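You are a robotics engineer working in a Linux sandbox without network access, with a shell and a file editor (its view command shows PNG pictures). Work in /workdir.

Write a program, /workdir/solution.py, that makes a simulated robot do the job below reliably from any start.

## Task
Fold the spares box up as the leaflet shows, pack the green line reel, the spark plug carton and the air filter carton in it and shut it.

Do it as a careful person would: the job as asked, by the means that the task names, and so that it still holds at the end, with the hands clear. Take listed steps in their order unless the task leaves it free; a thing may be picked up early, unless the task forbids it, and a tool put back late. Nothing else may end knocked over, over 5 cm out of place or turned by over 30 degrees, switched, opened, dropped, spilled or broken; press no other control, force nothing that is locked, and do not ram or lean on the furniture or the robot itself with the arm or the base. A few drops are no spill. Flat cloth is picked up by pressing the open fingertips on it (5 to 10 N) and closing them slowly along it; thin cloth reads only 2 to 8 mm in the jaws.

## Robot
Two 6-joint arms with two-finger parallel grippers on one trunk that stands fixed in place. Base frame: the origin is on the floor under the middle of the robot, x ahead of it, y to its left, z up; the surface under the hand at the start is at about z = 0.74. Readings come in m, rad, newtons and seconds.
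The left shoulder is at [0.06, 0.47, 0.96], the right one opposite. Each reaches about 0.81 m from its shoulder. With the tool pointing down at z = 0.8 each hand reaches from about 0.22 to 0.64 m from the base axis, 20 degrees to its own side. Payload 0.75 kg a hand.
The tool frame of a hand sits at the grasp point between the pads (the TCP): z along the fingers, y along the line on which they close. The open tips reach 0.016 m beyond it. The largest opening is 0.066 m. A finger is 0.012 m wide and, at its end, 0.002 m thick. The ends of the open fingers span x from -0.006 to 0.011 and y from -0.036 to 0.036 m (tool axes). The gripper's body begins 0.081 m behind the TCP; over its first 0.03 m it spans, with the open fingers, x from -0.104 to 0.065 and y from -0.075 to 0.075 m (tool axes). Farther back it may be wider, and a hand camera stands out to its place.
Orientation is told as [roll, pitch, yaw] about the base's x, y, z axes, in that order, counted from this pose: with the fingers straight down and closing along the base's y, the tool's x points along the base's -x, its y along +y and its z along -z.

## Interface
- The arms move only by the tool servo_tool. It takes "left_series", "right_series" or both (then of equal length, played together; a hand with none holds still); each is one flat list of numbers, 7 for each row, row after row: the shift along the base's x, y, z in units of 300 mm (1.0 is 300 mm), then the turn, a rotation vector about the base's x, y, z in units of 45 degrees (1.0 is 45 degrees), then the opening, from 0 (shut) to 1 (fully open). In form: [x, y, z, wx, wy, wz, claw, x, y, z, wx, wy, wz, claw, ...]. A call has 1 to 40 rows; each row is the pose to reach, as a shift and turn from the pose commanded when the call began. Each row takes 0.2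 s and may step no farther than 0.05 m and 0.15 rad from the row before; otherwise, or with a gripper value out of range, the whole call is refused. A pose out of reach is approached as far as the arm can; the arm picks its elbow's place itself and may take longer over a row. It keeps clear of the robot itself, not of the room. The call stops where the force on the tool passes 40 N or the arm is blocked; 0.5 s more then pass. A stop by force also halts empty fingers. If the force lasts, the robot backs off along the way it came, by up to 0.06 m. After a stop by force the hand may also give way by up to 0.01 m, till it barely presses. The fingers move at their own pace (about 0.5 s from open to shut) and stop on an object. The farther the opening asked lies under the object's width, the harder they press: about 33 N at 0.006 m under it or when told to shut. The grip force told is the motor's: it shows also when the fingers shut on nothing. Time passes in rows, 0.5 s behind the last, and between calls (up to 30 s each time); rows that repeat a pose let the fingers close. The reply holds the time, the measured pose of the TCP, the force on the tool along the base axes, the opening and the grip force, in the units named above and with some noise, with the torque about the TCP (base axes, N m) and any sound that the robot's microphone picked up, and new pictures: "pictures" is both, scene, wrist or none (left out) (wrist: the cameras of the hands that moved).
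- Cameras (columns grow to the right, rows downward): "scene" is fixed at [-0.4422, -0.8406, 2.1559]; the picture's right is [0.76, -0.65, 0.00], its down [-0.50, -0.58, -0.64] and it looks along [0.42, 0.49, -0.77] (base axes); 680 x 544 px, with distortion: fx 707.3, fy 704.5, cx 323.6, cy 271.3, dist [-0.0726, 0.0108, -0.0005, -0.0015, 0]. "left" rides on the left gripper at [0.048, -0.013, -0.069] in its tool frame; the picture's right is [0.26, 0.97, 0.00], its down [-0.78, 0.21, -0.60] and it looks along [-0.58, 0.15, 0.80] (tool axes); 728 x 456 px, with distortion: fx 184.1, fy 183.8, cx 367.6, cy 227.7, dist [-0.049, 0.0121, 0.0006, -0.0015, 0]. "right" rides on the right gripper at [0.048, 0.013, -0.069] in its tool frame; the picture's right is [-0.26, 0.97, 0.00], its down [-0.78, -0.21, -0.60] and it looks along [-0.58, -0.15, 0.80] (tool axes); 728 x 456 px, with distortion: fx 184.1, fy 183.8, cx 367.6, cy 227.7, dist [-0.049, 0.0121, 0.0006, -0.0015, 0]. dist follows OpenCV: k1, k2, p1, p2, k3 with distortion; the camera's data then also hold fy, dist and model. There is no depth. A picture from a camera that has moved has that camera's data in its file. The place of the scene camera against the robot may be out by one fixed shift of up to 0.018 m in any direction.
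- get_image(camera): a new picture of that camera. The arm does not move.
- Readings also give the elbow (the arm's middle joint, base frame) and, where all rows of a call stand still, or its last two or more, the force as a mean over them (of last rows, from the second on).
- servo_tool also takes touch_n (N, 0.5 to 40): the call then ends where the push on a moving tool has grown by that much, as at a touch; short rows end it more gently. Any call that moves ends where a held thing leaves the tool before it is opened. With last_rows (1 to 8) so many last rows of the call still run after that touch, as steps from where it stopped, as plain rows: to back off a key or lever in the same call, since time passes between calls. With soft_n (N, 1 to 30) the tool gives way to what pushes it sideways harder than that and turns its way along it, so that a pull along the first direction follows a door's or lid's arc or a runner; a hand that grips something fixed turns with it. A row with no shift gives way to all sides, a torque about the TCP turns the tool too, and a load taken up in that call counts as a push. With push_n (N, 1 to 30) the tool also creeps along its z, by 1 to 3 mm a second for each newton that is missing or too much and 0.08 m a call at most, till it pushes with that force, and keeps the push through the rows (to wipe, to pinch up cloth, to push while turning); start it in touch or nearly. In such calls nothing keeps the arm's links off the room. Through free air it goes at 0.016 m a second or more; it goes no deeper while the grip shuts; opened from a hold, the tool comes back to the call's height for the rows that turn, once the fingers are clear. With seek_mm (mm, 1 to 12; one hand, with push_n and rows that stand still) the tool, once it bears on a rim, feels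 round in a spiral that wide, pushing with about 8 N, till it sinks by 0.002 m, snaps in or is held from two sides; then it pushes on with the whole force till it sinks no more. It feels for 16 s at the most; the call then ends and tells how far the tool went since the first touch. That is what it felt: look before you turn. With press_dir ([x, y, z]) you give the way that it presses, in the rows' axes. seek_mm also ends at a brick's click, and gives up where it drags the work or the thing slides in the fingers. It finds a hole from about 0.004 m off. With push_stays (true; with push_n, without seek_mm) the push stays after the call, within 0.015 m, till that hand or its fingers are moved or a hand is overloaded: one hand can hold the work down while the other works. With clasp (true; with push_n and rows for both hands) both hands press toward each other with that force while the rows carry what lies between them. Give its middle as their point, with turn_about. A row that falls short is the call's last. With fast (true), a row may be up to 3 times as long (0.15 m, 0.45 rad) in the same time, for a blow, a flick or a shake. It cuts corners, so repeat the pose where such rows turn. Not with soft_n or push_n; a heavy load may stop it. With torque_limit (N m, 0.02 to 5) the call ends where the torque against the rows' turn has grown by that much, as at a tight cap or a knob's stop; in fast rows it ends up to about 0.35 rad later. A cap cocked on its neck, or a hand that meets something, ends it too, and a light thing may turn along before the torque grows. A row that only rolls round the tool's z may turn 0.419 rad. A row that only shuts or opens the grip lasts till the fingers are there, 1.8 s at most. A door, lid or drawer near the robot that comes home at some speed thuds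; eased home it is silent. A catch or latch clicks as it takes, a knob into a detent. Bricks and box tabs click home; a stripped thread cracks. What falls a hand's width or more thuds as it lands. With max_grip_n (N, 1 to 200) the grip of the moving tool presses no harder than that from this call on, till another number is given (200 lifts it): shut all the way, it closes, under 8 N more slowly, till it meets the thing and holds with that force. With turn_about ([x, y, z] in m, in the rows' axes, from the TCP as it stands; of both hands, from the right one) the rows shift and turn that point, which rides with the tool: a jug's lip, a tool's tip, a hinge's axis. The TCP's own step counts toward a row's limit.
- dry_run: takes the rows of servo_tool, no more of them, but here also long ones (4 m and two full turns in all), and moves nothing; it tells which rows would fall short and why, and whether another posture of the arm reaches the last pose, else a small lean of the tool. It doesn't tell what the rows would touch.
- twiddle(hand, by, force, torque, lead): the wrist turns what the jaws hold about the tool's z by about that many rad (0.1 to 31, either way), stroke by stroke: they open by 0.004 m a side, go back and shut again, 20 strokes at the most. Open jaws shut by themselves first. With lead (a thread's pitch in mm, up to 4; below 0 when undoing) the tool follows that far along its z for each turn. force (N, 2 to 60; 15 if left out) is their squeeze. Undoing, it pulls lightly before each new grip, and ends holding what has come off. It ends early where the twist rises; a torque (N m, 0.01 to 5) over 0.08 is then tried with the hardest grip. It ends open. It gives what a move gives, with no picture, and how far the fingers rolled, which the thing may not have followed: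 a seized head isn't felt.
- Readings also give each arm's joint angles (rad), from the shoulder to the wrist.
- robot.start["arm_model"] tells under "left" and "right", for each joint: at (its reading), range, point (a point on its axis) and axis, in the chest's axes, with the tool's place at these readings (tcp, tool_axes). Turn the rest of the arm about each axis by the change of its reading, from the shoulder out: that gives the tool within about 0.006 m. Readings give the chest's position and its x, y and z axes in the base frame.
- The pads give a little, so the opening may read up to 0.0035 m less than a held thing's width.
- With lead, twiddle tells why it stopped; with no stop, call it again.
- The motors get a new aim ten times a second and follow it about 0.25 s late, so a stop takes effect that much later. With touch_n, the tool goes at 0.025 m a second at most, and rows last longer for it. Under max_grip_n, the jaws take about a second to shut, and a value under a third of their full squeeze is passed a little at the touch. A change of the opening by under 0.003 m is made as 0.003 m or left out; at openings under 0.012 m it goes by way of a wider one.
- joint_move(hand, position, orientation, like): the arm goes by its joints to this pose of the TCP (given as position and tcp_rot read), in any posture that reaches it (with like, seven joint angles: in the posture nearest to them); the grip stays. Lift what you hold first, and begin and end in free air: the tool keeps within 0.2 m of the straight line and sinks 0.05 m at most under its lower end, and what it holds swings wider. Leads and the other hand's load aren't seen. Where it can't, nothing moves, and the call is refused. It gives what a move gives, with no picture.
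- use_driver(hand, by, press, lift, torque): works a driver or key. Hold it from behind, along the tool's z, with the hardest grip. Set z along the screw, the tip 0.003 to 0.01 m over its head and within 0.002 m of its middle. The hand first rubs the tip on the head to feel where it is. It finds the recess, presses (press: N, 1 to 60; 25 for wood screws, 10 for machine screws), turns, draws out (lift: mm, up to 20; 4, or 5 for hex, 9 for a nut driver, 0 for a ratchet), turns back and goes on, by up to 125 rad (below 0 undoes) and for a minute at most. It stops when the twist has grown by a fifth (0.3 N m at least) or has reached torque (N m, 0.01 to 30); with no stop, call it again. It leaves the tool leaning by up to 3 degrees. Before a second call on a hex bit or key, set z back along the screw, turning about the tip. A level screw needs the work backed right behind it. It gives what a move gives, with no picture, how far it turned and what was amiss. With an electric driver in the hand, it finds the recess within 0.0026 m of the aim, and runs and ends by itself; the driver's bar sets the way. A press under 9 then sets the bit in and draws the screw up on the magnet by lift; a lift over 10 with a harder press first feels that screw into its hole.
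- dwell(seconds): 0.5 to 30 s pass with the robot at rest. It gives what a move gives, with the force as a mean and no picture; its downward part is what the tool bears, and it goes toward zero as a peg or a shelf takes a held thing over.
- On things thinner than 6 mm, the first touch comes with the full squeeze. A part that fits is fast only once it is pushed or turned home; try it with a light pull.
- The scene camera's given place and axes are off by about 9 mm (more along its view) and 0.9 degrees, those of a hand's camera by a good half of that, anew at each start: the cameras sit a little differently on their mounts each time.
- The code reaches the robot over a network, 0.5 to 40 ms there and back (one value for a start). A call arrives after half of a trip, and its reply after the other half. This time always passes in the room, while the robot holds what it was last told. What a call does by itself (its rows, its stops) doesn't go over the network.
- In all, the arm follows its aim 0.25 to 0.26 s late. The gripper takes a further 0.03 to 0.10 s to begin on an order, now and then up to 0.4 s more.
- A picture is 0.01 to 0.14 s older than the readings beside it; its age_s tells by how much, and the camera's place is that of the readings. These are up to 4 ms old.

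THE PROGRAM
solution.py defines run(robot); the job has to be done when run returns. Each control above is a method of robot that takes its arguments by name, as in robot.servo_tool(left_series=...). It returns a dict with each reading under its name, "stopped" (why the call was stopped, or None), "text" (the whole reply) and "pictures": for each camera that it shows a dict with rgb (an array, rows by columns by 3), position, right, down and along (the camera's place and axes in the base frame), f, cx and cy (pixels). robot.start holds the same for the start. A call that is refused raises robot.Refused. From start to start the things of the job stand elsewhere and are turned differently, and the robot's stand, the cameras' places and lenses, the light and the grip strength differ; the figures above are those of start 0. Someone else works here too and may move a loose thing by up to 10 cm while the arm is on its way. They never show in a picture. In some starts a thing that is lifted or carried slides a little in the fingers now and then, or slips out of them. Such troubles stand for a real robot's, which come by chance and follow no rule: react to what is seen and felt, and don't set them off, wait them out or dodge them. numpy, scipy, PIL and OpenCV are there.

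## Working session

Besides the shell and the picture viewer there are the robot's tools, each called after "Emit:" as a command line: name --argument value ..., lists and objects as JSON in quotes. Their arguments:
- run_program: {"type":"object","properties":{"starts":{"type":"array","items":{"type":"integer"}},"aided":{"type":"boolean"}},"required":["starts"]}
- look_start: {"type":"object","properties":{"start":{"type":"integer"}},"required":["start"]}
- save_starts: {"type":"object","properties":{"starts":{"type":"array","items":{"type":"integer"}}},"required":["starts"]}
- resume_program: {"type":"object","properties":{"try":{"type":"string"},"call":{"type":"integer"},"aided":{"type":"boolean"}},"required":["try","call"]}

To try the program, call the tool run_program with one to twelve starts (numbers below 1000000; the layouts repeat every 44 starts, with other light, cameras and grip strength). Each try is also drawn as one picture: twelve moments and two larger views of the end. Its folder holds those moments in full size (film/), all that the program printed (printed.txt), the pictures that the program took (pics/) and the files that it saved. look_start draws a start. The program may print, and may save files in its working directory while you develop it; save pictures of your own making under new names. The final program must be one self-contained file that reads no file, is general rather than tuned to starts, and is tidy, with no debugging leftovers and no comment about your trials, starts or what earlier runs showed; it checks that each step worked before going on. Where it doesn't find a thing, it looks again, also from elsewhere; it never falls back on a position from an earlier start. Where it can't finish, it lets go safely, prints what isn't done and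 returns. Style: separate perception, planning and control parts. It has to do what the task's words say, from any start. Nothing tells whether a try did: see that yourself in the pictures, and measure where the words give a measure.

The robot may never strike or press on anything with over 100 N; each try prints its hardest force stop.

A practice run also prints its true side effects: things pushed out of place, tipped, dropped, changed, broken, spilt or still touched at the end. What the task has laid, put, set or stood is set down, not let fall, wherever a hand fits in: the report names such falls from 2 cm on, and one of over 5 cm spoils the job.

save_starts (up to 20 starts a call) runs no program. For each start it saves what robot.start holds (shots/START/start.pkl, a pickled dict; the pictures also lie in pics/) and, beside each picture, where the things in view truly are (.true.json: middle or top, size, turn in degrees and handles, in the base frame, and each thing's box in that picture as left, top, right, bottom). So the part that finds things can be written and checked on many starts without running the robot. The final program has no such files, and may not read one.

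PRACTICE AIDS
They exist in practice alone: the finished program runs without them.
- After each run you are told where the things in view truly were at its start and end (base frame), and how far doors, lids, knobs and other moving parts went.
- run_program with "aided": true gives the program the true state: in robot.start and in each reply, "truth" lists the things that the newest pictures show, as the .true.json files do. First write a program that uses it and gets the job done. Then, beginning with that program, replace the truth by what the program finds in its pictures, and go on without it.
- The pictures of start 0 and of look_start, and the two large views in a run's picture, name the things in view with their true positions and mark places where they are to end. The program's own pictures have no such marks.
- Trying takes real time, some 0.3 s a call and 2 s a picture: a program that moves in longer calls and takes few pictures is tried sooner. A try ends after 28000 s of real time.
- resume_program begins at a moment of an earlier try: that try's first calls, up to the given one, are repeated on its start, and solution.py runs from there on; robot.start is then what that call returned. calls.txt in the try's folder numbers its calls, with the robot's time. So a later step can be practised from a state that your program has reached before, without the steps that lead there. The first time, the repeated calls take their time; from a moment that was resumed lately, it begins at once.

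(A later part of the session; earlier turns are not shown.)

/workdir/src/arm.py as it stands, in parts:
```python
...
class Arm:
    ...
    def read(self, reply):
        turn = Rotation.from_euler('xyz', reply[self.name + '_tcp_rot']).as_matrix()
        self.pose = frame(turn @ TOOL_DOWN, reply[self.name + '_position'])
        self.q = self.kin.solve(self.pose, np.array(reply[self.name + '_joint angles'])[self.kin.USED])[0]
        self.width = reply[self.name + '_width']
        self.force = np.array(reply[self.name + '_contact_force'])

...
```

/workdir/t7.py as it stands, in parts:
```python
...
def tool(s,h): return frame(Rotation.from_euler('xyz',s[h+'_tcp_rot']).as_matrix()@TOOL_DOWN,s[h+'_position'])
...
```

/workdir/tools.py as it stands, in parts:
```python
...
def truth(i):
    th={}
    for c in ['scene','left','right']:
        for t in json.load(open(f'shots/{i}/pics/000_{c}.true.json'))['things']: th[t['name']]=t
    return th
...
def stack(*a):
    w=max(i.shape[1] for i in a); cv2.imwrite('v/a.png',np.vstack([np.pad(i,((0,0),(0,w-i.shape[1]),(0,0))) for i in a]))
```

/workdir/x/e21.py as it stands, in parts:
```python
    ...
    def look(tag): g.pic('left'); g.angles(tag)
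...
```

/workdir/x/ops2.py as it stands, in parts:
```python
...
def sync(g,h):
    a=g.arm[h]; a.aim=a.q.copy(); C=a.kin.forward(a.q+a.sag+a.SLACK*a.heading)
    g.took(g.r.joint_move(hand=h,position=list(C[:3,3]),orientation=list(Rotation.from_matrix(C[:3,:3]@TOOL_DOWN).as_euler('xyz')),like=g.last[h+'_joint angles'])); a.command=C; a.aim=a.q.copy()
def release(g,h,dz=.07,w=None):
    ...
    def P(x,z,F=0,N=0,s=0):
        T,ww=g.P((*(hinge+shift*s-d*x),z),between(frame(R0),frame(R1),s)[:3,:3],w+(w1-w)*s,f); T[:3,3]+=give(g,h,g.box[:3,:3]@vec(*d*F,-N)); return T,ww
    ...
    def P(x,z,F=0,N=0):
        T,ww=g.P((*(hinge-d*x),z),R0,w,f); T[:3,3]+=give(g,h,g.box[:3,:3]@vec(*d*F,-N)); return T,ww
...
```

View /workdir/v/a.png

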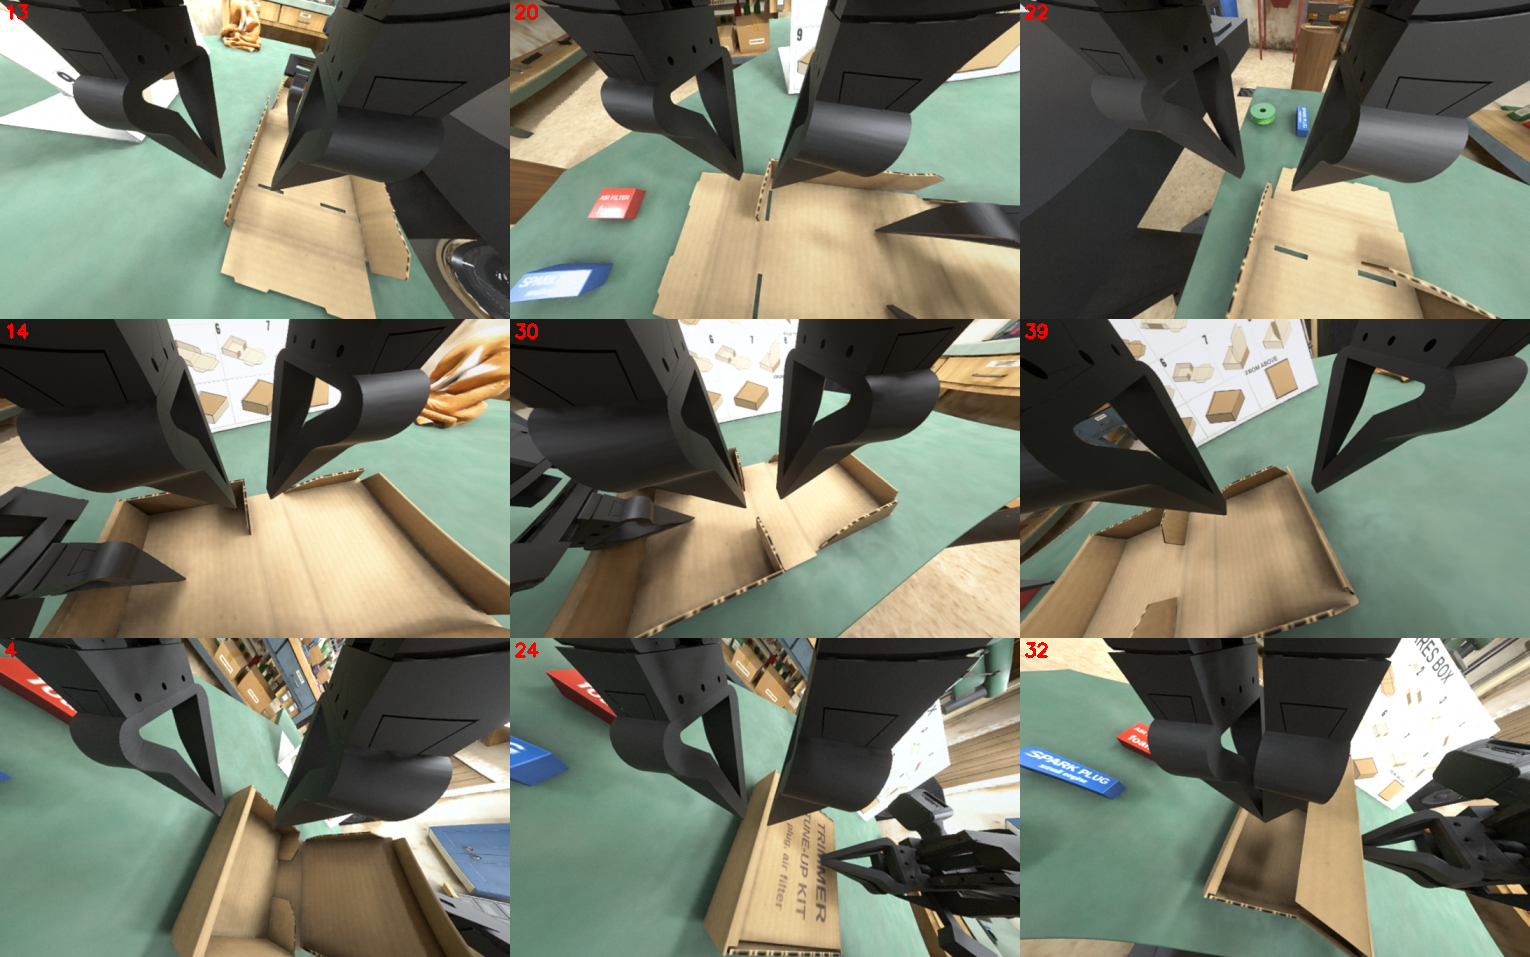

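```bash
mkdir -p /workdir/p; cd /workdir; cat > p/1_models.py <<'E'
"""Folds the spares box, packs the three spares in it and shuts it.

The box frame has u across the box, v towards its front wall and z up. Figures that describe the box are in
mm and degrees, frames and everything in the robot's base frame in m and rad.
"""
from collections import namedtuple

import cv2
import numpy as np
from scipy.optimize import least_squares
from scipy.spatial.transform import Rotation

# ======================================================================================================
# Models: geometry, the blank, the spares and the arms
# ======================================================================================================

MM = 1e-3
UP = np.array([0., 0., 1.])
TABLE = 0.74
HANDS = ('left', 'right')
OWN_SIDE = {'left': 1, 'right': -1}
OTHER = {'left': 'right', 'right': 'left'}


class Trouble(Exception):
    """A step did not go as planned."""


def vec(*values):
    return np.array(values, float)


def unit(v):
    return v / np.linalg.norm(v)


def sin(degrees):
    return np.sin(np.radians(degrees))


def cos(degrees):
    return np.cos(np.radians(degrees))


def rot(rotation_vector):
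    return cv2.Rodrigues(np.asarray(rotation_vector, float))[0]


def rotvec(matrix):
    return Rotation.from_matrix(matrix).as_rotvec()


def frame(rotation=np.eye(3), origin=(0, 0, 0)):
    out = np.eye(4)
    out[:3, :3], out[:3, 3] = rotation, origin
    return out


def level_frame(x, y, yaw, z):
    return frame(rot(UP * yaw), (x, y, z))


def apply(transform, points):
    return np.asarray(points, float) @ transform[:3, :3].T + transform[:3, 3]


def inverse(transform):
    return frame(transform[:3, :3].T, -transform[:3, :3].T @ transform[:3, 3])


def turn_about(point, rotation_vector):
    rotation = rot(rotation_vector)
    return frame(rotation, point - rotation @ point)


def between(a, b, share):
    turn = rotvec(b[:3, :3] @ a[:3, :3].T)
    return frame(rot(turn * share) @ a[:3, :3], a[:3, 3] + (b[:3, 3] - a[:3, 3]) * share)


def gap(a, b):
    """Distance and angle between two frames."""
    return np.linalg.norm(b[:3, 3] - a[:3, 3]), np.linalg.norm(rotvec(b[:3, :3] @ a[:3, :3].T))


def placed(places, points):
    """Where level points come to lie at each of many places (x, y, yaw): places by points by 2."""
    c, s = np.cos(places[:, 2:]), np.sin(places[:, 2:])
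    u, v = points[:, 0], points[:, 1]
    return np.stack([places[:, :1] + c * u - s * v, places[:, 1:2] + s * u + c * v], -1)


def grid(*axes):
    return np.stack(np.meshgrid(*axes, indexing='ij'), -1).reshape(-1, len(axes))


CARD = 2.7
FACE = CARD / 2
Panel = namedtuple('Panel', 'parent crease away outline')


def blank_panels():
    """The flat blank; each panel hangs on its parent by a crease through a point, and extends away from it."""
    def whole(half):
        return half + [(-u, v) for u, v in reversed(half)]

    panels = {
        'base': Panel(None, None, None, whole([(81.5, -71.6), (81.5, 71.6)])),
        'front': Panel('base', (0, 71.6), (0, 1), whole([(83, 71.6), (83, 115.5), (79, 115.5), (79, 116.5)])),
        'top': Panel('front', (0, 116.5), (0, 1), whole([(79, 116.5), (79, 123.5)])),
        'inner': Panel('top', (0, 123.5), (0, 1), whole(
            [(79, 123.5), (76.5, 165), (62, 165), (60.5, 168), (30.5, 168), (29, 165)])),
        'back': Panel('base', (0, -71.6), (0, -1), whole([(83, -116.5), (83, -71.6)])),
        'lid': Panel('back', (0, -116.5), (0, -1), whole([(79, -249.5), (79, -243), (77, -243), (77, -116.5)])),
        'flap': Panel('lid', (0, -249.5), (0, -1), whole([(61.5, -286.3), (73, -249.5)])),
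    }
    for word, s in (('far', 1), ('near', -1)):
        for name, parent, crease, away, outline in (
                ('side', 'base', (81.5, 0), (1, 0), [(81.5, -68.3), (127, -68.3), (127, 68.3), (81.5, 68.3)]),
                ('front ear', word + ' side', (0, 68.3), (0, 1),
                 [(85, 68.3), (126, 68.3), (126, 106), (116, 126.3), (85, 126.3)]),
                ('back ear', word + ' side', (0, -68.3), (0, -1),
                 [(85, -120.3), (116, -120.3), (126, -100), (126, -68.3), (85, -68.3)]),
                ('wing', 'lid', (77, 0), (1, 0),
                 [(77, -243), (115, -228), (115, -162), (107.5, -147), (98.5, -135), (88, -126), (77, -122)])):
            panels[f'{word} {name}'] = Panel(parent, (s * crease[0], crease[1]), (s * away[0], away[1]),
                                             [(s * u, v) for u, v in outline][::s])
    return panels


PANELS = blank_panels()
CREASES = list(PANELS)[1:]


def panel_frames(angles):
    """For each panel, the frame that takes its flat coordinates into the box frame at these crease angles."""
    frames = {'base': np.eye(4)}
    for name in CREASES:
        parent, crease, away, _ = PANELS[name]
        axis = vec(away[1], -away[0], 0) * np.radians(angles.get(name, 0))
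        frames[name] = frames[parent] @ turn_about(vec(*crease, 0) * MM, axis)
    return frames


def panel_point(name, angles, u, v, height=0):
    return apply(panel_frames(angles)[name], vec(u, v, height) * MM) / MM


def hangs_on(name, creases):
    return name is not None and (name in creases or hangs_on(PANELS[name].parent, creases))


def outline_samples(spacing=4.):
    """Points along every panel's outline (flat), the outline's direction there and the panel's index."""
    points, along, owner = [], [], []
    for index, panel in enumerate(PANELS.values()):
        corners = np.array(panel.outline, float)
        for a, b in zip(corners, np.roll(corners, -1, 0)):
            count = int(np.linalg.norm(b - a) / spacing)
            points += [[*(a + (b - a) * (k + .5) / count), 0] for k in range(count)]
            along += [[*unit(b - a), 0]] * count
            owner += [index] * count
    return np.array(points) * MM, np.array(along), np.array(owner)


OUTLINE, OUTLINE_ALONG, OUTLINE_OWNER = outline_samples()


def folded(angles, points=OUTLINE, owner=OUTLINE_OWNER):
    """Flat points of the given panels, in the box frame at these crease angles."""
    frames = np.array(list(panel_frames(angles).values()))[owner]
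    return np.einsum('nij,nj->ni', frames[:, :3, :3], points) + frames[:, :3, 3]


REEL, PLUG, FILTER = 'green line reel', 'spark plug carton', 'air filter carton'
SIZES = {REEL: (48, 48, 18), PLUG: (66, 19, 19), FILTER: (50, 38, 17)}


def spare_corners(name):
    """Corners of a spare's hull, about the middle of its underside."""
    length, width, height = np.array(SIZES[name]) * MM
    if name == REEL:
        rim = np.c_[cos(np.arange(0, 360, 15)), sin(np.arange(0, 360, 15))] * length / 2
    else:
        rim = grid((-length / 2, length / 2), (-width / 2, width / 2))
    return np.array([(*point, z) for z in (0, height) for point in rim])


TOOL_DOWN = np.diag([-1., 1., -1.])
TIP = vec(4.2, 0, 16) * MM
WRIST = vec(0, 0, -207) * MM
FULL_OPENING = 66


class Kinematics:
    """One arm's six turning joints, from the model that the robot tells."""

    USED = [0, 1, 3, 4, 5, 6]
    STIFFNESS = vec(90, 330, 230, 50, 120, 10)

    def __init__(self, start, hand):
        model = start['arm_model'][hand]
        chest = frame(np.array(start['chest axes'], float).T, start['chest position'])
        self.home = np.array(model['at'], float)[self.USED]
        self.limits = np.array(model['range'], float)[self.USED]
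        self.points = apply(chest, np.array(model['point'], float)[self.USED])
        self.axes = np.array([chest[:3, :3] @ unit(np.array(model['axis'][i], float)) for i in self.USED])
        u, _, vt = np.linalg.svd(np.array(model['tool_axes'], float).T)
        self.tool = chest @ frame(u @ vt, model['tcp'])
        self.roll_sense = np.sign(self.axes[5] @ self.tool[:3, 2])
        self.shoulder = vec(*self.points[0, :2], self.points[1, 2])

    def chain(self, q):
        """The tool's pose, and each joint's point and axis."""
        place, points, axes = np.eye(4), [], []
        for point, axis, change in zip(self.points, self.axes, q - self.home):
            points.append(apply(place, point))
            axes.append(place[:3, :3] @ axis)
            place = place @ turn_about(point, axis * change)
        return place @ self.tool, np.array(points), np.array(axes)

    def forward(self, q):
        return self.chain(q)[0]

    def jacobian(self, q, point=(0, 0, 0)):
        pose, points, axes = self.chain(q)
        return pose, np.r_[np.cross(axes, apply(pose, point) - points).T, axes.T]

    def solve(self, target, q):
        """Joint angles near q for the pose, and the distance by which they miss it."""
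        for _ in range(40):
            pose, jacobian = self.jacobian(q)
            error = np.r_[target[:3, 3] - pose[:3, 3], rotvec(target[:3, :3] @ pose[:3, :3].T)]
            if np.abs(error).max() < 1e-5:
                break
            step = np.linalg.solve(jacobian.T @ jacobian + 1e-5 * np.eye(6), jacobian.T @ error)
            q = np.clip(q + step / max(1., np.abs(step).max() / 0.4), *self.limits.T)
        return q, np.linalg.norm(error[:3]) + 0.1 * np.linalg.norm(error[3:])

    def posture(self, target, q):
        """Like solve, for a pose that may be turned far about the fingers' axis."""
        across = target[:3, :3].T @ self.forward(q)[:3, :3]
        roll = np.arctan2(across[1, 0] - across[0, 1], across[0, 0] + across[1, 1]) - self.roll_sense * q[5]
        q = self.solve(target @ frame(rot(UP * roll)), np.r_[q[:5], 0])[0]
        q[5] = (q[5] - self.roll_sense * roll + np.pi) % (2 * np.pi) - np.pi
        return self.solve(target, np.clip(q, *self.limits.T))

    def wind_up(self, q, force):
        """How far the soft joints must be aimed beyond q for the fingertips to push with this force."""
        return self.jacobian(q, TIP)[1][:3].T @ force / self.STIFFNESS


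FINGER_SPHERES = 10


def hand_spheres(pose, width):
    """The hand's bulk as rows of x, y, z and radius, the fingers first."""
    spheres = [(x, s * (width / 2 + y), z, r) for x, y, z, r in
               ((4, 1, 13, 3), (4, 4, 0, 7), (2, 8, -20, 12), (0, 13, -42, 17), (0, 14, -65, 18)) for s in (1, -1)]
    spheres += [(x, s * y, -95, r) for x, y, r in ((0, 60, 20), (15, 32, 18), (-15, 32, 18)) for s in (1, -1)]
    spheres += [(18, 0, -95, 18), (-18, 0, -95, 18), (55, 0, -78, 18), (-45, 0, -125, 15), (-80, 0, -122, 30),
                (0, 0, -130, 32), (0, 0, -170, 30), (0, 0, -207, 32)]
    spheres = np.array(spheres) * MM
    return np.c_[apply(pose, spheres[:, :3]), spheres[:, 3]]


def arm_spheres(kinematics, q, width):
    pose, points, _ = kinematics.chain(q)
    forearm = points[4] + np.linspace(0.12, 1, 7)[:, None] * (points[2] - points[4])
    return np.r_[hand_spheres(pose, width), np.c_[forearm, np.full(7, 0.028)]]


def clearance(a, b):
    return (np.linalg.norm(a[:, None, :3] - b[:, :3], axis=2) - a[:, None, 3] - b[:, 3]).min()
E
cat > p/2_perception.py <<'E'


# ======================================================================================================
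# Perception: the hands' cameras, the box, the table and the spares
# ======================================================================================================

class View:
    """One picture of a hand's camera, undistorted, with the arm's joint readings and with colour cues."""

    def __init__(self, picture, camera, q):
        self.camera, self.q = camera, q
        self.K = np.array([[picture['f'], 0, picture['cx']], [0, picture['fy'], picture['cy']], [0, 0, 1.]])
        rgb = cv2.undistort(np.ascontiguousarray(picture['rgb']), self.K, np.array(picture['dist'], float))
        self.size = rgb.shape[:2]
        self.colour = cv2.GaussianBlur(rgb.astype(np.float32), (0, 0), 0.7)
        logs = np.log(self.colour + 4)
        self.light = self.colour.max(-1)
        self.red, self.blue = logs[..., 0] - logs[..., 1], logs[..., 2] - logs[..., 1]
        if camera.table_tint is None:
            greenish = (np.abs(self.red + 0.25) < 0.18) & (np.abs(self.blue + 0.15) < 0.25) & (self.light > 60)
            camera.table_tint = [np.median(cue[greenish]) for cue in (self.red, self.blue, self.light)]
        red, blue, light = camera.table_tint
        self.table = ((self.red < 0.55 * red) & (self.red > red - 0.22) & (np.abs(self.blue - blue) < 0.17)
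                      & (self.light > 0.35 * light))
        self.card = (self.red > 0.3 * red) & (self.red < red + 0.7) & (self.blue < blue + 0.1) & (self.light > 45)
        self.evidence = self.card.astype(np.float32) - self.table

    def pose(self, joint_error):
        return self.camera.kinematics.forward(self.q + joint_error) @ self.camera.mount

    def project(self, points):
        return points[..., :2] / np.maximum(points[..., 2:], 1e-3) * self.K[[0, 1], [0, 1]] + self.K[:2, 2]

    def on_level(self, pose, pixels, height):
        """Where the pixels' rays meet a level plane; rays that never do land far away."""
        xy = (np.asarray(pixels, float) - self.K[:2, 2]) / self.K[[0, 1], [0, 1]]
        rays = np.concatenate([xy, np.ones_like(xy[..., :1])], -1) @ pose[:3, :3].T
        return pose[:2, 3] + rays[..., :2] * (height - pose[2, 3]) / np.minimum(rays[..., 2:], -1e-3)

    def inside(self, pixels, margin=0):
        return np.all((pixels >= margin) & (pixels < vec(*self.size[::-1]) - 1 - margin), -1)


def sample(image, pixels):
    """The image at a two-dimensional array of pixels; 0 outside."""
    pixels = np.clip(pixels, -9, 9999).astype(np.float32)
    return cv2.remap(image.astype(np.float32, copy=False), pixels[..., 0], pixels[..., 1], cv2.INTER_LINEAR)


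def normals(pixels, ahead):
    tangent = ahead - pixels
    return tangent[:, ::-1] * (1, -1) / (np.linalg.norm(tangent, axis=1, keepdims=True) + 1e-9)


def find_borders(pixels, normal, reach, inside, outside, cue):
    """Along each normal, the offset of the nearest step from one mask to another, placed where the cue has
    fallen half way; and whether there is one."""
    steps = np.arange(-reach - 3, reach + 3.1, 0.5)
    inside, outside, cue = (sample(image, pixels[:, None] + normal[:, None] * steps[:, None])
                            for image in (inside, outside, cue))
    middle = (cue[:, :-13] + cue[:, 13:]) / 2
    before, after = cue[:, 6:-7] - middle, cue[:, 7:-6] - middle
    good = (inside[:, :-13] > 0.5) & (outside[:, 13:] > 0.5) & (before >= 0) & (after < 0)
    offset = steps[6:-7] + 0.5 * before / np.maximum(before - after, 1e-3)
    best = np.arange(len(good)), np.argmin(np.where(good, np.abs(offset), 1e3), 1)
    return offset[best], good[best]


def robust_step(residual, jacobian, scale, state, trust=1.):
    """One reweighted Gauss-Newton step and its covariance, for a state in units of its prior spread."""
    weight = np.full(len(residual), trust / scale ** 2)
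    for _ in range(6):
        normal = (jacobian.T * weight) @ jacobian + np.eye(len(state))
        step = np.linalg.solve(normal, (jacobian.T * weight) @ residual - state)
        weight = trust / scale ** 2 / (1 + ((residual - jacobian @ step) / (0.6 * scale)) ** 2) ** 1.5
    return step, np.linalg.inv(normal)


class Camera:
    """A hand's camera: how it sits on the tool and in what colour it shows the table."""

    # The fingers as the camera sees them (tool x, outward from the pad, tool z), the one on its side first.
    FINGERS = np.array([[(15.4, 8.7, -10), (9.5, 0, 15.4), (-0.9, -0.1, 15.4), (-7.2, 1.4, -10)],
                        [(14.9, 8.3, -10), (9.3, -0.6, 15.4), (-0.9, -0.5, 15.4), (-8.2, 0.7, -10)]])

    def __init__(self, hand, kinematics, picture, tool):
        self.hand, self.kinematics, self.table_tint = hand, kinematics, None
        u, _, vt = np.linalg.svd(np.array([picture['right'], picture['down'], picture['along']], float).T)
        self.mount = self.told_mount = inverse(tool) @ frame(u @ vt, picture['position'])

    def finger_outlines(self):
        points, along, side = [], [], np.sign(self.told_mount[1, 3])
        spacings = np.linspace(0, .9, 10), np.linspace(.2, .8, 6), np.linspace(.1, 1, 10)
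        for sign, outline in zip((side, -side), self.FINGERS):
            corners = (outline + (0, FULL_OPENING / 2, 0)) * (1, sign, 1) * MM
            for a, b, shares in zip(corners, corners[1:], spacings):
                points += [a + (b - a) * share for share in shares]
                along += [unit(b - a)] * len(shares)
        return np.array(points), np.array(along)

    def calibrate(self, views):
        """Corrects the mount by where the fully open fingers show; they are what is dark in all the views."""
        points, along = self.finger_outlines()
        light = np.max([view.light for view in views], 0)
        dark, bright = light < 85, light > 1.5 * cv2.erode(light, np.ones((11, 11))) + 20

        def mount(x):
            return frame(self.told_mount[:3, :3] @ rot(x[3:] * 0.01), self.told_mount[:3, 3] + x[:3] * 4 * MM)

        def seen(x, points):
            return views[0].project(apply(inverse(mount(x)), points))

        def fit(x):
            for reach in (24, 16, 10, 6, 3, 2, 2):
                pixels = seen(x, points)
                normal = normals(pixels, seen(x, points + along * 1e-4))
                middle = np.repeat(pixels.reshape(2, -1, 2).mean(1), len(pixels) // 2, 0)
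                normal *= np.sign(np.sum((pixels - middle) * normal, 1, keepdims=True))
                offset, found = find_borders(pixels, normal, reach, dark, bright, -light)
                jacobian = np.stack([np.sum((seen(x + d, points) - pixels) * normal, 1) / 1e-3
                                     for d in np.eye(6) * 1e-3], 1)
                step, _ = robust_step(offset[found], jacobian[found], max(0.7, reach / 3), x)
                x = x + step
            return np.mean(found & (np.abs(offset - jacobian @ step) < 0.7)), x

        share, x = max((fit(x) for x in np.r_[np.zeros((1, 6)), np.eye(3, 6) * 1.5, np.eye(3, 6) * -1.5]),
                       key=lambda result: result[0])
        self.mount = mount(x)
        return share


def fill(mask, view, polygon):
    """Draws a polygon given in the camera's frame, as far as it lies before the lens."""
    near, kept = 0.012, []
    for a, b in zip(polygon, np.roll(polygon, -1, 0)):
        if a[2] >= near:
            kept.append(a)
        if (a[2] >= near) != (b[2] >= near):
            kept.append(a + (b - a) * (near - a[2]) / (b[2] - a[2]))
    if len(kept) > 2:
        cv2.fillPoly(mask, [np.round(view.project(np.array(kept)) * 8).astype(np.int32)], 1, shift=3)


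def card_mask(view, box_in_camera, angles):
    mask = np.zeros(view.size, np.uint8)
    for name, place in panel_frames(angles).items():
        outline = np.array(PANELS[name].outline, float)
        for height in (-FACE, FACE):
            fill(mask, view, apply(box_in_camera @ place, np.c_[outline, np.full(len(outline), height)] * MM))
    return mask


def silhouette(view, box_in_camera, angles):
    """The flat points on the card's outer contour, their panels, pixels and outward normals in the picture."""
    def seen(shift):
        return view.project(apply(box_in_camera, folded(angles, OUTLINE + shift)))

    pixels = seen(0)
    normal = normals(pixels, seen(OUTLINE_ALONG * 1e-4))
    normal *= np.sign(np.sum((seen(np.cross(OUTLINE_ALONG, UP) * MM) - pixels) * normal, 1, keepdims=True))
    rise = seen(UP * FACE * MM) - pixels
    face = np.sign(np.sum(rise * normal, 1, keepdims=True))
    points, pixels = OUTLINE + face * UP * FACE * MM, pixels + face * rise
    beyond = sample(card_mask(view, box_in_camera, angles), pixels[:, None] + normal[:, None] * vec(2.5, 4)[:, None])
    keep = view.inside(pixels, 5) & (apply(box_in_camera, folded(angles))[:, 2] > 0.02) & (beyond.max(1) < 0.3)
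    return points[keep], OUTLINE_OWNER[keep], pixels[keep], normal[keep]


class Belief:
    """A Kalman filter over the box's place, its crease angles and the errors of the arms' joint readings.

    A reading's error has a lasting part, and play that is new at each look."""

    PLACE, ANGLES = np.arange(3), np.arange(3, 17)
    OFFSET = {'left': np.arange(17, 23), 'right': np.arange(23, 29)}
    PLAY = {'left': np.arange(29, 35), 'right': np.arange(35, 41)}
    OFFSET_SPREAD = vec(15, 12, 12, 35, 35, 35) * 1e-3
    PLAY_SPREAD = vec(3, 3, 4, 8, 8, 8) * 1e-3

    def __init__(self):
        self.mean = np.zeros(41)
        self.cov = np.diag(np.r_[0.02, 0.02, 0.1, np.full(14, 0.7), np.tile(self.OFFSET_SPREAD, 2),
                                 np.tile(self.PLAY_SPREAD, 2)] ** 2)

    def copy(self):
        other = Belief()
        other.mean, other.cov = self.mean.copy(), self.cov.copy()
        return other

    @property
    def place(self):
        return self.mean[self.PLACE]

    @property
    def box(self):
        return level_frame(*self.place, TABLE + FACE * MM)

    @property
    def angles(self):
        return dict(zip(CREASES, self.mean[self.ANGLES]))

    def joint_error(self, hand):
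        return self.mean[self.OFFSET[hand]] + self.mean[self.PLAY[hand]]

    def camera_pose(self, view):
        return view.pose(self.joint_error(view.camera.hand))

    def box_in_camera(self, view):
        return inverse(self.camera_pose(view)) @ self.box

    def reset(self, index, mean, spread):
        self.mean[index] = mean
        self.cov[index], self.cov[:, index] = 0, 0
        self.cov[index, index] = np.square(spread)

    def expect_place(self, place):
        self.reset(self.PLACE, place, (0.015, 0.015, 0.08))

    def expect_angles(self, angles, spread=4.):
        for name, angle in angles.items():
            self.reset(self.ANGLES[CREASES.index(name)], angle, spread)

    def unsettle(self):
        """A hand has touched the box, which may have shifted and flexed."""
        self.expect_place(self.place)
        self.cov[self.ANGLES, self.ANGLES] += np.where(self.mean[self.ANGLES] > 8, 2., 0.5) ** 2

    def fit(self, view, unknown=()):
        """Takes in the contour of the card against the table, leaving out what hangs on unknown creases.
        Returns how many contour points agree."""
        hand = view.camera.hand
        self.reset(self.PLAY[hand], 0, self.PLAY_SPREAD)
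        prior, root = self.mean, np.linalg.cholesky(self.cov)
        left_out = np.array([hangs_on(name, unknown) for name in PANELS])
        cue, x = view.colour[..., 0] - view.colour[..., 1], np.zeros(len(prior))
        for reach in (32, 24, 16, 10, 6, 4, 3, 2):
            points, owner, pixels, normal = silhouette(view, self.box_in_camera(view), self.angles)
            if len(points) < 10:
                self.mean = prior
                return 0
            offset, found = find_borders(pixels, normal, reach, view.card, view.table, cue)
            found &= ~left_out[owner]
            jacobian = self.contour_jacobian(view, points[found], owner[found], normal[found]) @ root
            step, spread = robust_step(offset[found], jacobian, max(1., reach / 3), x, trust=0.3)
            x = x + step
            self.mean = prior + root @ x
        self.cov = root @ spread @ root.T + np.diag(np.diag(self.cov)) * 1e-6
        return int(np.sum(np.abs(offset[found] - jacobian @ step) < 1))

    def contour_jacobian(self, view, points, owner, normal):
        def outward(belief):
            pixels = view.project(apply(belief.box_in_camera(view), folded(belief.angles, points, owner)))
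            return np.sum(pixels * normal, 1)

        hand, start = view.camera.hand, outward(self)
        jacobian = np.zeros((len(points), len(self.mean)))
        for index in np.r_[self.PLACE, self.ANGLES, self.OFFSET[hand]]:
            other = self.copy()
            other.mean[index] += 1e-5
            jacobian[:, index] = (outward(other) - start) / 1e-5
        jacobian[:, self.PLAY[hand]] = jacobian[:, self.OFFSET[hand]]
        return jacobian

    def contradiction(self, view):
        """The share of the card's expected area in which the picture plainly shows the table."""
        mask = cv2.erode(card_mask(view, self.box_in_camera(view), self.angles), np.ones((7, 7))) > 0
        return view.table[mask].sum() / (np.abs(view.evidence[mask]).sum() + 500)


def search_box(belief, views, places):
    """Of the places (x, y, yaw), the one at which the card and the table around it are seen best."""
    angles = belief.angles
    centres = np.array([[*np.mean(panel.outline, 0), 0] for panel in PANELS.values()]) * MM
    on_card = folded(angles, (0.75 * OUTLINE + 0.25 * centres[OUTLINE_OWNER]))[::6]
    rim = folded(angles)
    rim, outward = rim[::4], np.cross(OUTLINE_ALONG, UP)[::4]
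    around = rim + outward * 12 * MM
    around = around[np.linalg.norm(around[:, None, :2] - rim[:, :2], axis=2).min(1) > 11 * MM] * (1, 1, 0)
    flat = cv2.convexHull((rim[:, :2] / MM).astype(np.float32))
    around = around[[cv2.pointPolygonTest(flat, tuple(point[:2] / MM), True) < 0 for point in around]]
    points, weights = np.r_[on_card, around], np.r_[np.ones(len(on_card)), np.full(len(around), -2.)]
    scores = np.zeros(len(places))
    for view in views:
        to_camera = inverse(belief.camera_pose(view))
        evidence = cv2.GaussianBlur(view.evidence, (0, 0), 2)
        for part in np.array_split(np.arange(len(places)), len(places) // 4000 + 1):
            heights = np.broadcast_to(points[:, 2:] + TABLE, (len(part), len(points), 1))
            world = np.concatenate([placed(places[part], points), heights], -1)
            scores[part] += sample(evidence, view.project(apply(to_camera, world))) @ weights
    return places[np.argmax(scores)]
E
cat > plib.py <<'E'
import glob,tools,time,pickle,sys
for _f in sorted(glob.glob('/workdir/p/[1-9]*.py')): exec(compile(open(_f).read(),_f,'exec'))
np.set_printoptions(precision=1,suppress=True,linewidth=200)
def startviews(s):
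    out={}
    for h in HANDS:
        k=Kinematics(s,h); T=frame(Rotation.from_euler('xyz',s[h+'_tcp_rot']).as_matrix()@TOOL_DOWN,s[h+'_position']); q=k.solve(T,np.array(s[h+'_joint angles'])[k.USED])[0]
        c=Camera(h,k,s['pictures'][h],T); v=View(s['pictures'][h],c,q); v.share=c.calibrate([v]); out[h]=v
    return out
def overlay(v,b):
    im=v.colour[...,::-1].astype(np.uint8).copy(); P=apply(b.box_in_camera(v),folded(b.angles)); 
    for p in v.project(P[P[:,2]>.02]): 
        if abs(p).max()<2000: cv2.circle(im,tuple(np.round(p*4).astype(int)),3,(255,0,255),-1,shift=2)
    return im[::-1,::-1].copy()
E
cat > t18.py <<'E'
exec(open('plib.py').read())
for i in map(int,sys.argv[1:]):
    s=tools.start(i); V=startviews(s); b=Belief(); t=time.time()
    p=search_box(b,list(V.values()),grid(np.arange(.26,.58,.015),np.arange(-.36,.1,.015),np.radians(np.arange(-180,180,7.5)))); t1=time.time()-t
    b.expect_place(p); n=[b.fit(V[h]) for h in('right','left','right')]; T=tools.truth(i)['spares box']
    e=np.r_[(b.place[:2]-T['centre'][:2])*1000,(np.degrees(b.place[2])-T['yaw']+360)%360-180]
    print(i,'%.2f %.2f'%(V['left'].share,V['right'].share),e,n,'%.3f %.3f'%tuple(b.contradiction(V[h]) for h in HANDS),'%.1f %.1f'%(t1,time.time()-t-t1),np.round(b.joint_error('right')*1000))
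E
python3 t18.py $(seq 0 21) > /tmp/o1 2>&1 & python3 t18.py $(seq 22 43) > /tmp/o2 2>&1; wait; cat /tmp/o1 /tmp/o2
```

```text
0 1.00 1.00 [6.9 3.1 2.3] [269, 92, 269] 0.000 0.000 2.0 0.5 [  2.  -1.   0. -10.  -0.  -3.]
1 1.00 1.00 [ 2.7 -5.3  1.8] [282, 38, 280] 0.000 0.000 1.4 0.6 [  1.  -0.   3.   8. -10. -43.]
2 1.00 0.94 [-10.5 -16.4 179.1] [124, 44, 124] 0.160 0.207 1.8 0.6 [-8.  3.  5. 32. 26. 13.]
3 0.98 0.94 [2.5 1.5 1. ] [270, 119, 269] 0.000 0.000 1.8 0.6 [  4.   1.  -0.   1. -12.   6.]
4 0.96 0.90 [ 1.5  6.5 -2.2] [255, 141, 258] 0.000 0.000 1.9 0.6 [ 13.   4.   1. -16. -19. -14.]
5 0.98 0.98 [ 3.2 -1.4 -0.3] [247, 171, 254] 0.000 0.000 2.1 0.5 [-16.  -3.  -0.  52.   9.  23.]
6 0.96 0.92 [  3.7 -10.7   0.8] [267, 62, 267] 0.000 0.000 1.9 0.5 [  2.  -1.   0. -25.  -1.  17.]
7 0.90 1.00 [ 4.9  1.8 -0.6] [243, 87, 244] 0.000 0.000 2.0 0.7 [  0.   3.   1.  28. -24.  -3.]
8 1.00 1.00 [ 6.9  2.2 -0.1] [253, 74, 258] 0.000 0.000 1.9 0.5 [  7.   1.   2. -30. -41.  19.]
9 1.00 0.94 [0.6 1.4 0.3] [247, 91, 248] 0.000 0.000 1.9 0.7 [  6.  -5.  -3.  38.  -8. -16.]
10 0.96 1.00 [ 6.2  8.3 -0.2] [267, 142, 269] 0.000 0.000 1.8 0.6 [-7. -1. -2. 38. 29. -3.]
11 0.98 1.00 [-3.9  0.2 -1. ] [266, 172, 269] 0.000 0.000 1.8 0.5 [  7.   7.   2.  -6.  24. -15.]
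12 1.00 0.98 [-0.6 -1.   0.4] [243, 134, 244] 0.000 0.000 1.9 0.5 [-12.  -0.   0.  25.  32. -17.]
13 0.90 0.98 [-0.1  3.7  0.6] [282, 90, 281] 0.000 0.000 1.2 0.5 [ 8.  2.  1. -1. -8.  4.]
14 1.00 1.00 [-1.6  2.4 -1.7] [221, 0, 223] 0.000 0.000 1.9 0.5 [  5.   1.   2. -19. -27.   9.]
15 0.96 1.00 [   3.9 -113.  -172.8] [86, 36, 85] 0.000 0.011 1.4 0.6 [  5.   9.   6.  11.  -3. -33.]
16 0.96 0.98 [ 8.   6.7 -1.4] [250, 171, 252] 0.000 0.000 2.2 1.1 [  7.  -1.   2. -18. -38.  -6.]
17 1.00 0.98 [ 6.5 -3.9 -0.9] [247, 92, 248] 0.000 0.000 2.0 0.9 [ -2.  -1.   1.  17. -30.  -3.]
18 1.00 0.94 [-3.3 -3.5 -1. ] [258, 202, 255] 0.000 0.000 2.0 0.7 [  7.   1.   4. -31.   9. -13.]
19 0.96 0.98 [-1.5  5.4  0.2] [251, 129, 251] 0.000 0.000 1.7 0.8 [ 25.   5.   2. -58.  -5.  -5.]
20 1.00 0.73 [ 1.5 -5.7 -0.1] [278, 154, 279] 0.000 0.000 2.1 0.6 [  2.  -3.  -2. -23.  -7.   8.]
21 0.98 0.96 [7.7 7.5 1.7] [241, 125, 245] 0.000 0.000 1.6 0.9 [  6.   2.   1. -10. -28.   6.]
22 0.98 0.96 [3.7 4.  0.3] [267, 99, 265] 0.000 0.000 2.3 0.5 [ 15.   1.   1. -25. -17. -16.]
23 1.00 0.98 [ -20.1 -109.8 -175.6] [71, 63, 68] 0.027 0.017 2.2 0.7 [  4.  -4.  -4.  -8. -21. -12.]
24 1.00 0.79 [ -51.5  -99.1 -176.3] [71, 69, 71] 0.014 0.028 1.7 0.5 [  0.  -2.  -1. -12.   6.  -6.]
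25 1.00 1.00 [  21.4 -110.3 -174.7] [83, 73, 86] 0.020 0.011 1.4 0.5 [  3.   8.   3.  24. -29. -26.]
26 1.00 1.00 [ 1.4  6.4 -2.2] [267, 172, 267] 0.000 0.000 1.7 0.5 [ 10.   2.   2.  -5. -28.  11.]
27 0.96 1.00 [ 8.8 -2.7  0.1] [260, 165, 259] 0.000 0.000 1.9 0.5 [-11.  -1.   0.  20. -19.  38.]
28 1.00 1.00 [-2.8 -2.2 -2. ] [271, 99, 271] 0.000 0.000 1.9 0.6 [  9.   5.   2. -42.  27.  12.]
29 0.96 0.94 [-2.9 -0.7 -0.7] [238, 184, 244] 0.000 0.000 1.5 0.7 [ 18.   0.  -4. -14.  -0.  32.]
30 1.00 0.98 [8.7 5.5 1.4] [271, 122, 271] 0.000 0.000 1.9 0.8 [-16.  -1.   1.  38. -13.  24.]
31 0.98 0.87 [-3.3  3.9 -0.5] [246, 135, 246] 0.000 0.000 1.9 0.7 [-17.  12.   5.  44.  18.  32.]
32 1.00 1.00 [ 7.6 -8.4  1.8] [271, 156, 273] 0.000 0.000 1.8 0.7 [  5.  -4.   0. -27. -39. -24.]
33 1.00 0.96 [-5.6 -3.  -0.1] [201, 199, 209] 0.000 0.000 1.9 0.7 [ 22.  -1.  -2. -61.   5.  -9.]
34 0.96 0.88 [   4.3 -130.1 -178.8] [80, 46, 78] 0.002 0.013 2.0 0.6 [-10.   9.   3.  17. -20.  15.]
35 0.94 0.98 [   0.2  -77.1 -178.3] [60, 53, 65] 0.033 0.028 2.2 0.7 [  3. -12.  -9.   3. -16.  34.]
36 0.98 1.00 [-0.6  1.4 -0.6] [261, 123, 261] 0.000 0.000 2.1 0.9 [  5.   3.   3.  16. -12. -24.]
37 0.94 1.00 [ 4.  -0.3  0.7] [252, 168, 253] 0.000 0.000 1.9 0.6 [ 37.   2.   4. -74. -41. -55.]
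38 0.98 1.00 [ 0.4 -0.9  0.5] [272, 73, 273] 0.000 0.000 1.9 1.0 [ 13.   2.   2. -36.   7.  -2.]
39 0.96 1.00 [ 3.6 -2.8 -1.3] [292, 109, 289] 0.000 0.000 1.8 0.6 [ 24.   5.   1. -53. -19. -14.]
40 0.92 0.94 [ 1.8 -0.9 -1.9] [219, 167, 219] 0.000 0.000 1.8 0.5 [ 9. -2.  1. -6.  4.  5.]
41 1.00 0.87 [-10.1   4.4  -1.5] [200, 121, 200] 0.000 0.000 2.2 0.8 [ 17.   4.   0.   8.  17. -20.]
42 0.96 0.94 [ 1.  -8.3 -2.3] [283, 187, 284] 0.000 0.000 2.1 0.7 [ 15.   4.   2. -56.  -3.  -5.]
43 0.98 0.88 [ 2.   6.6 -1.5] [244, 80, 244] 0.000 0.000 1.6 0.5 [  5.   1.   1.   8. -18.  -9.]
```

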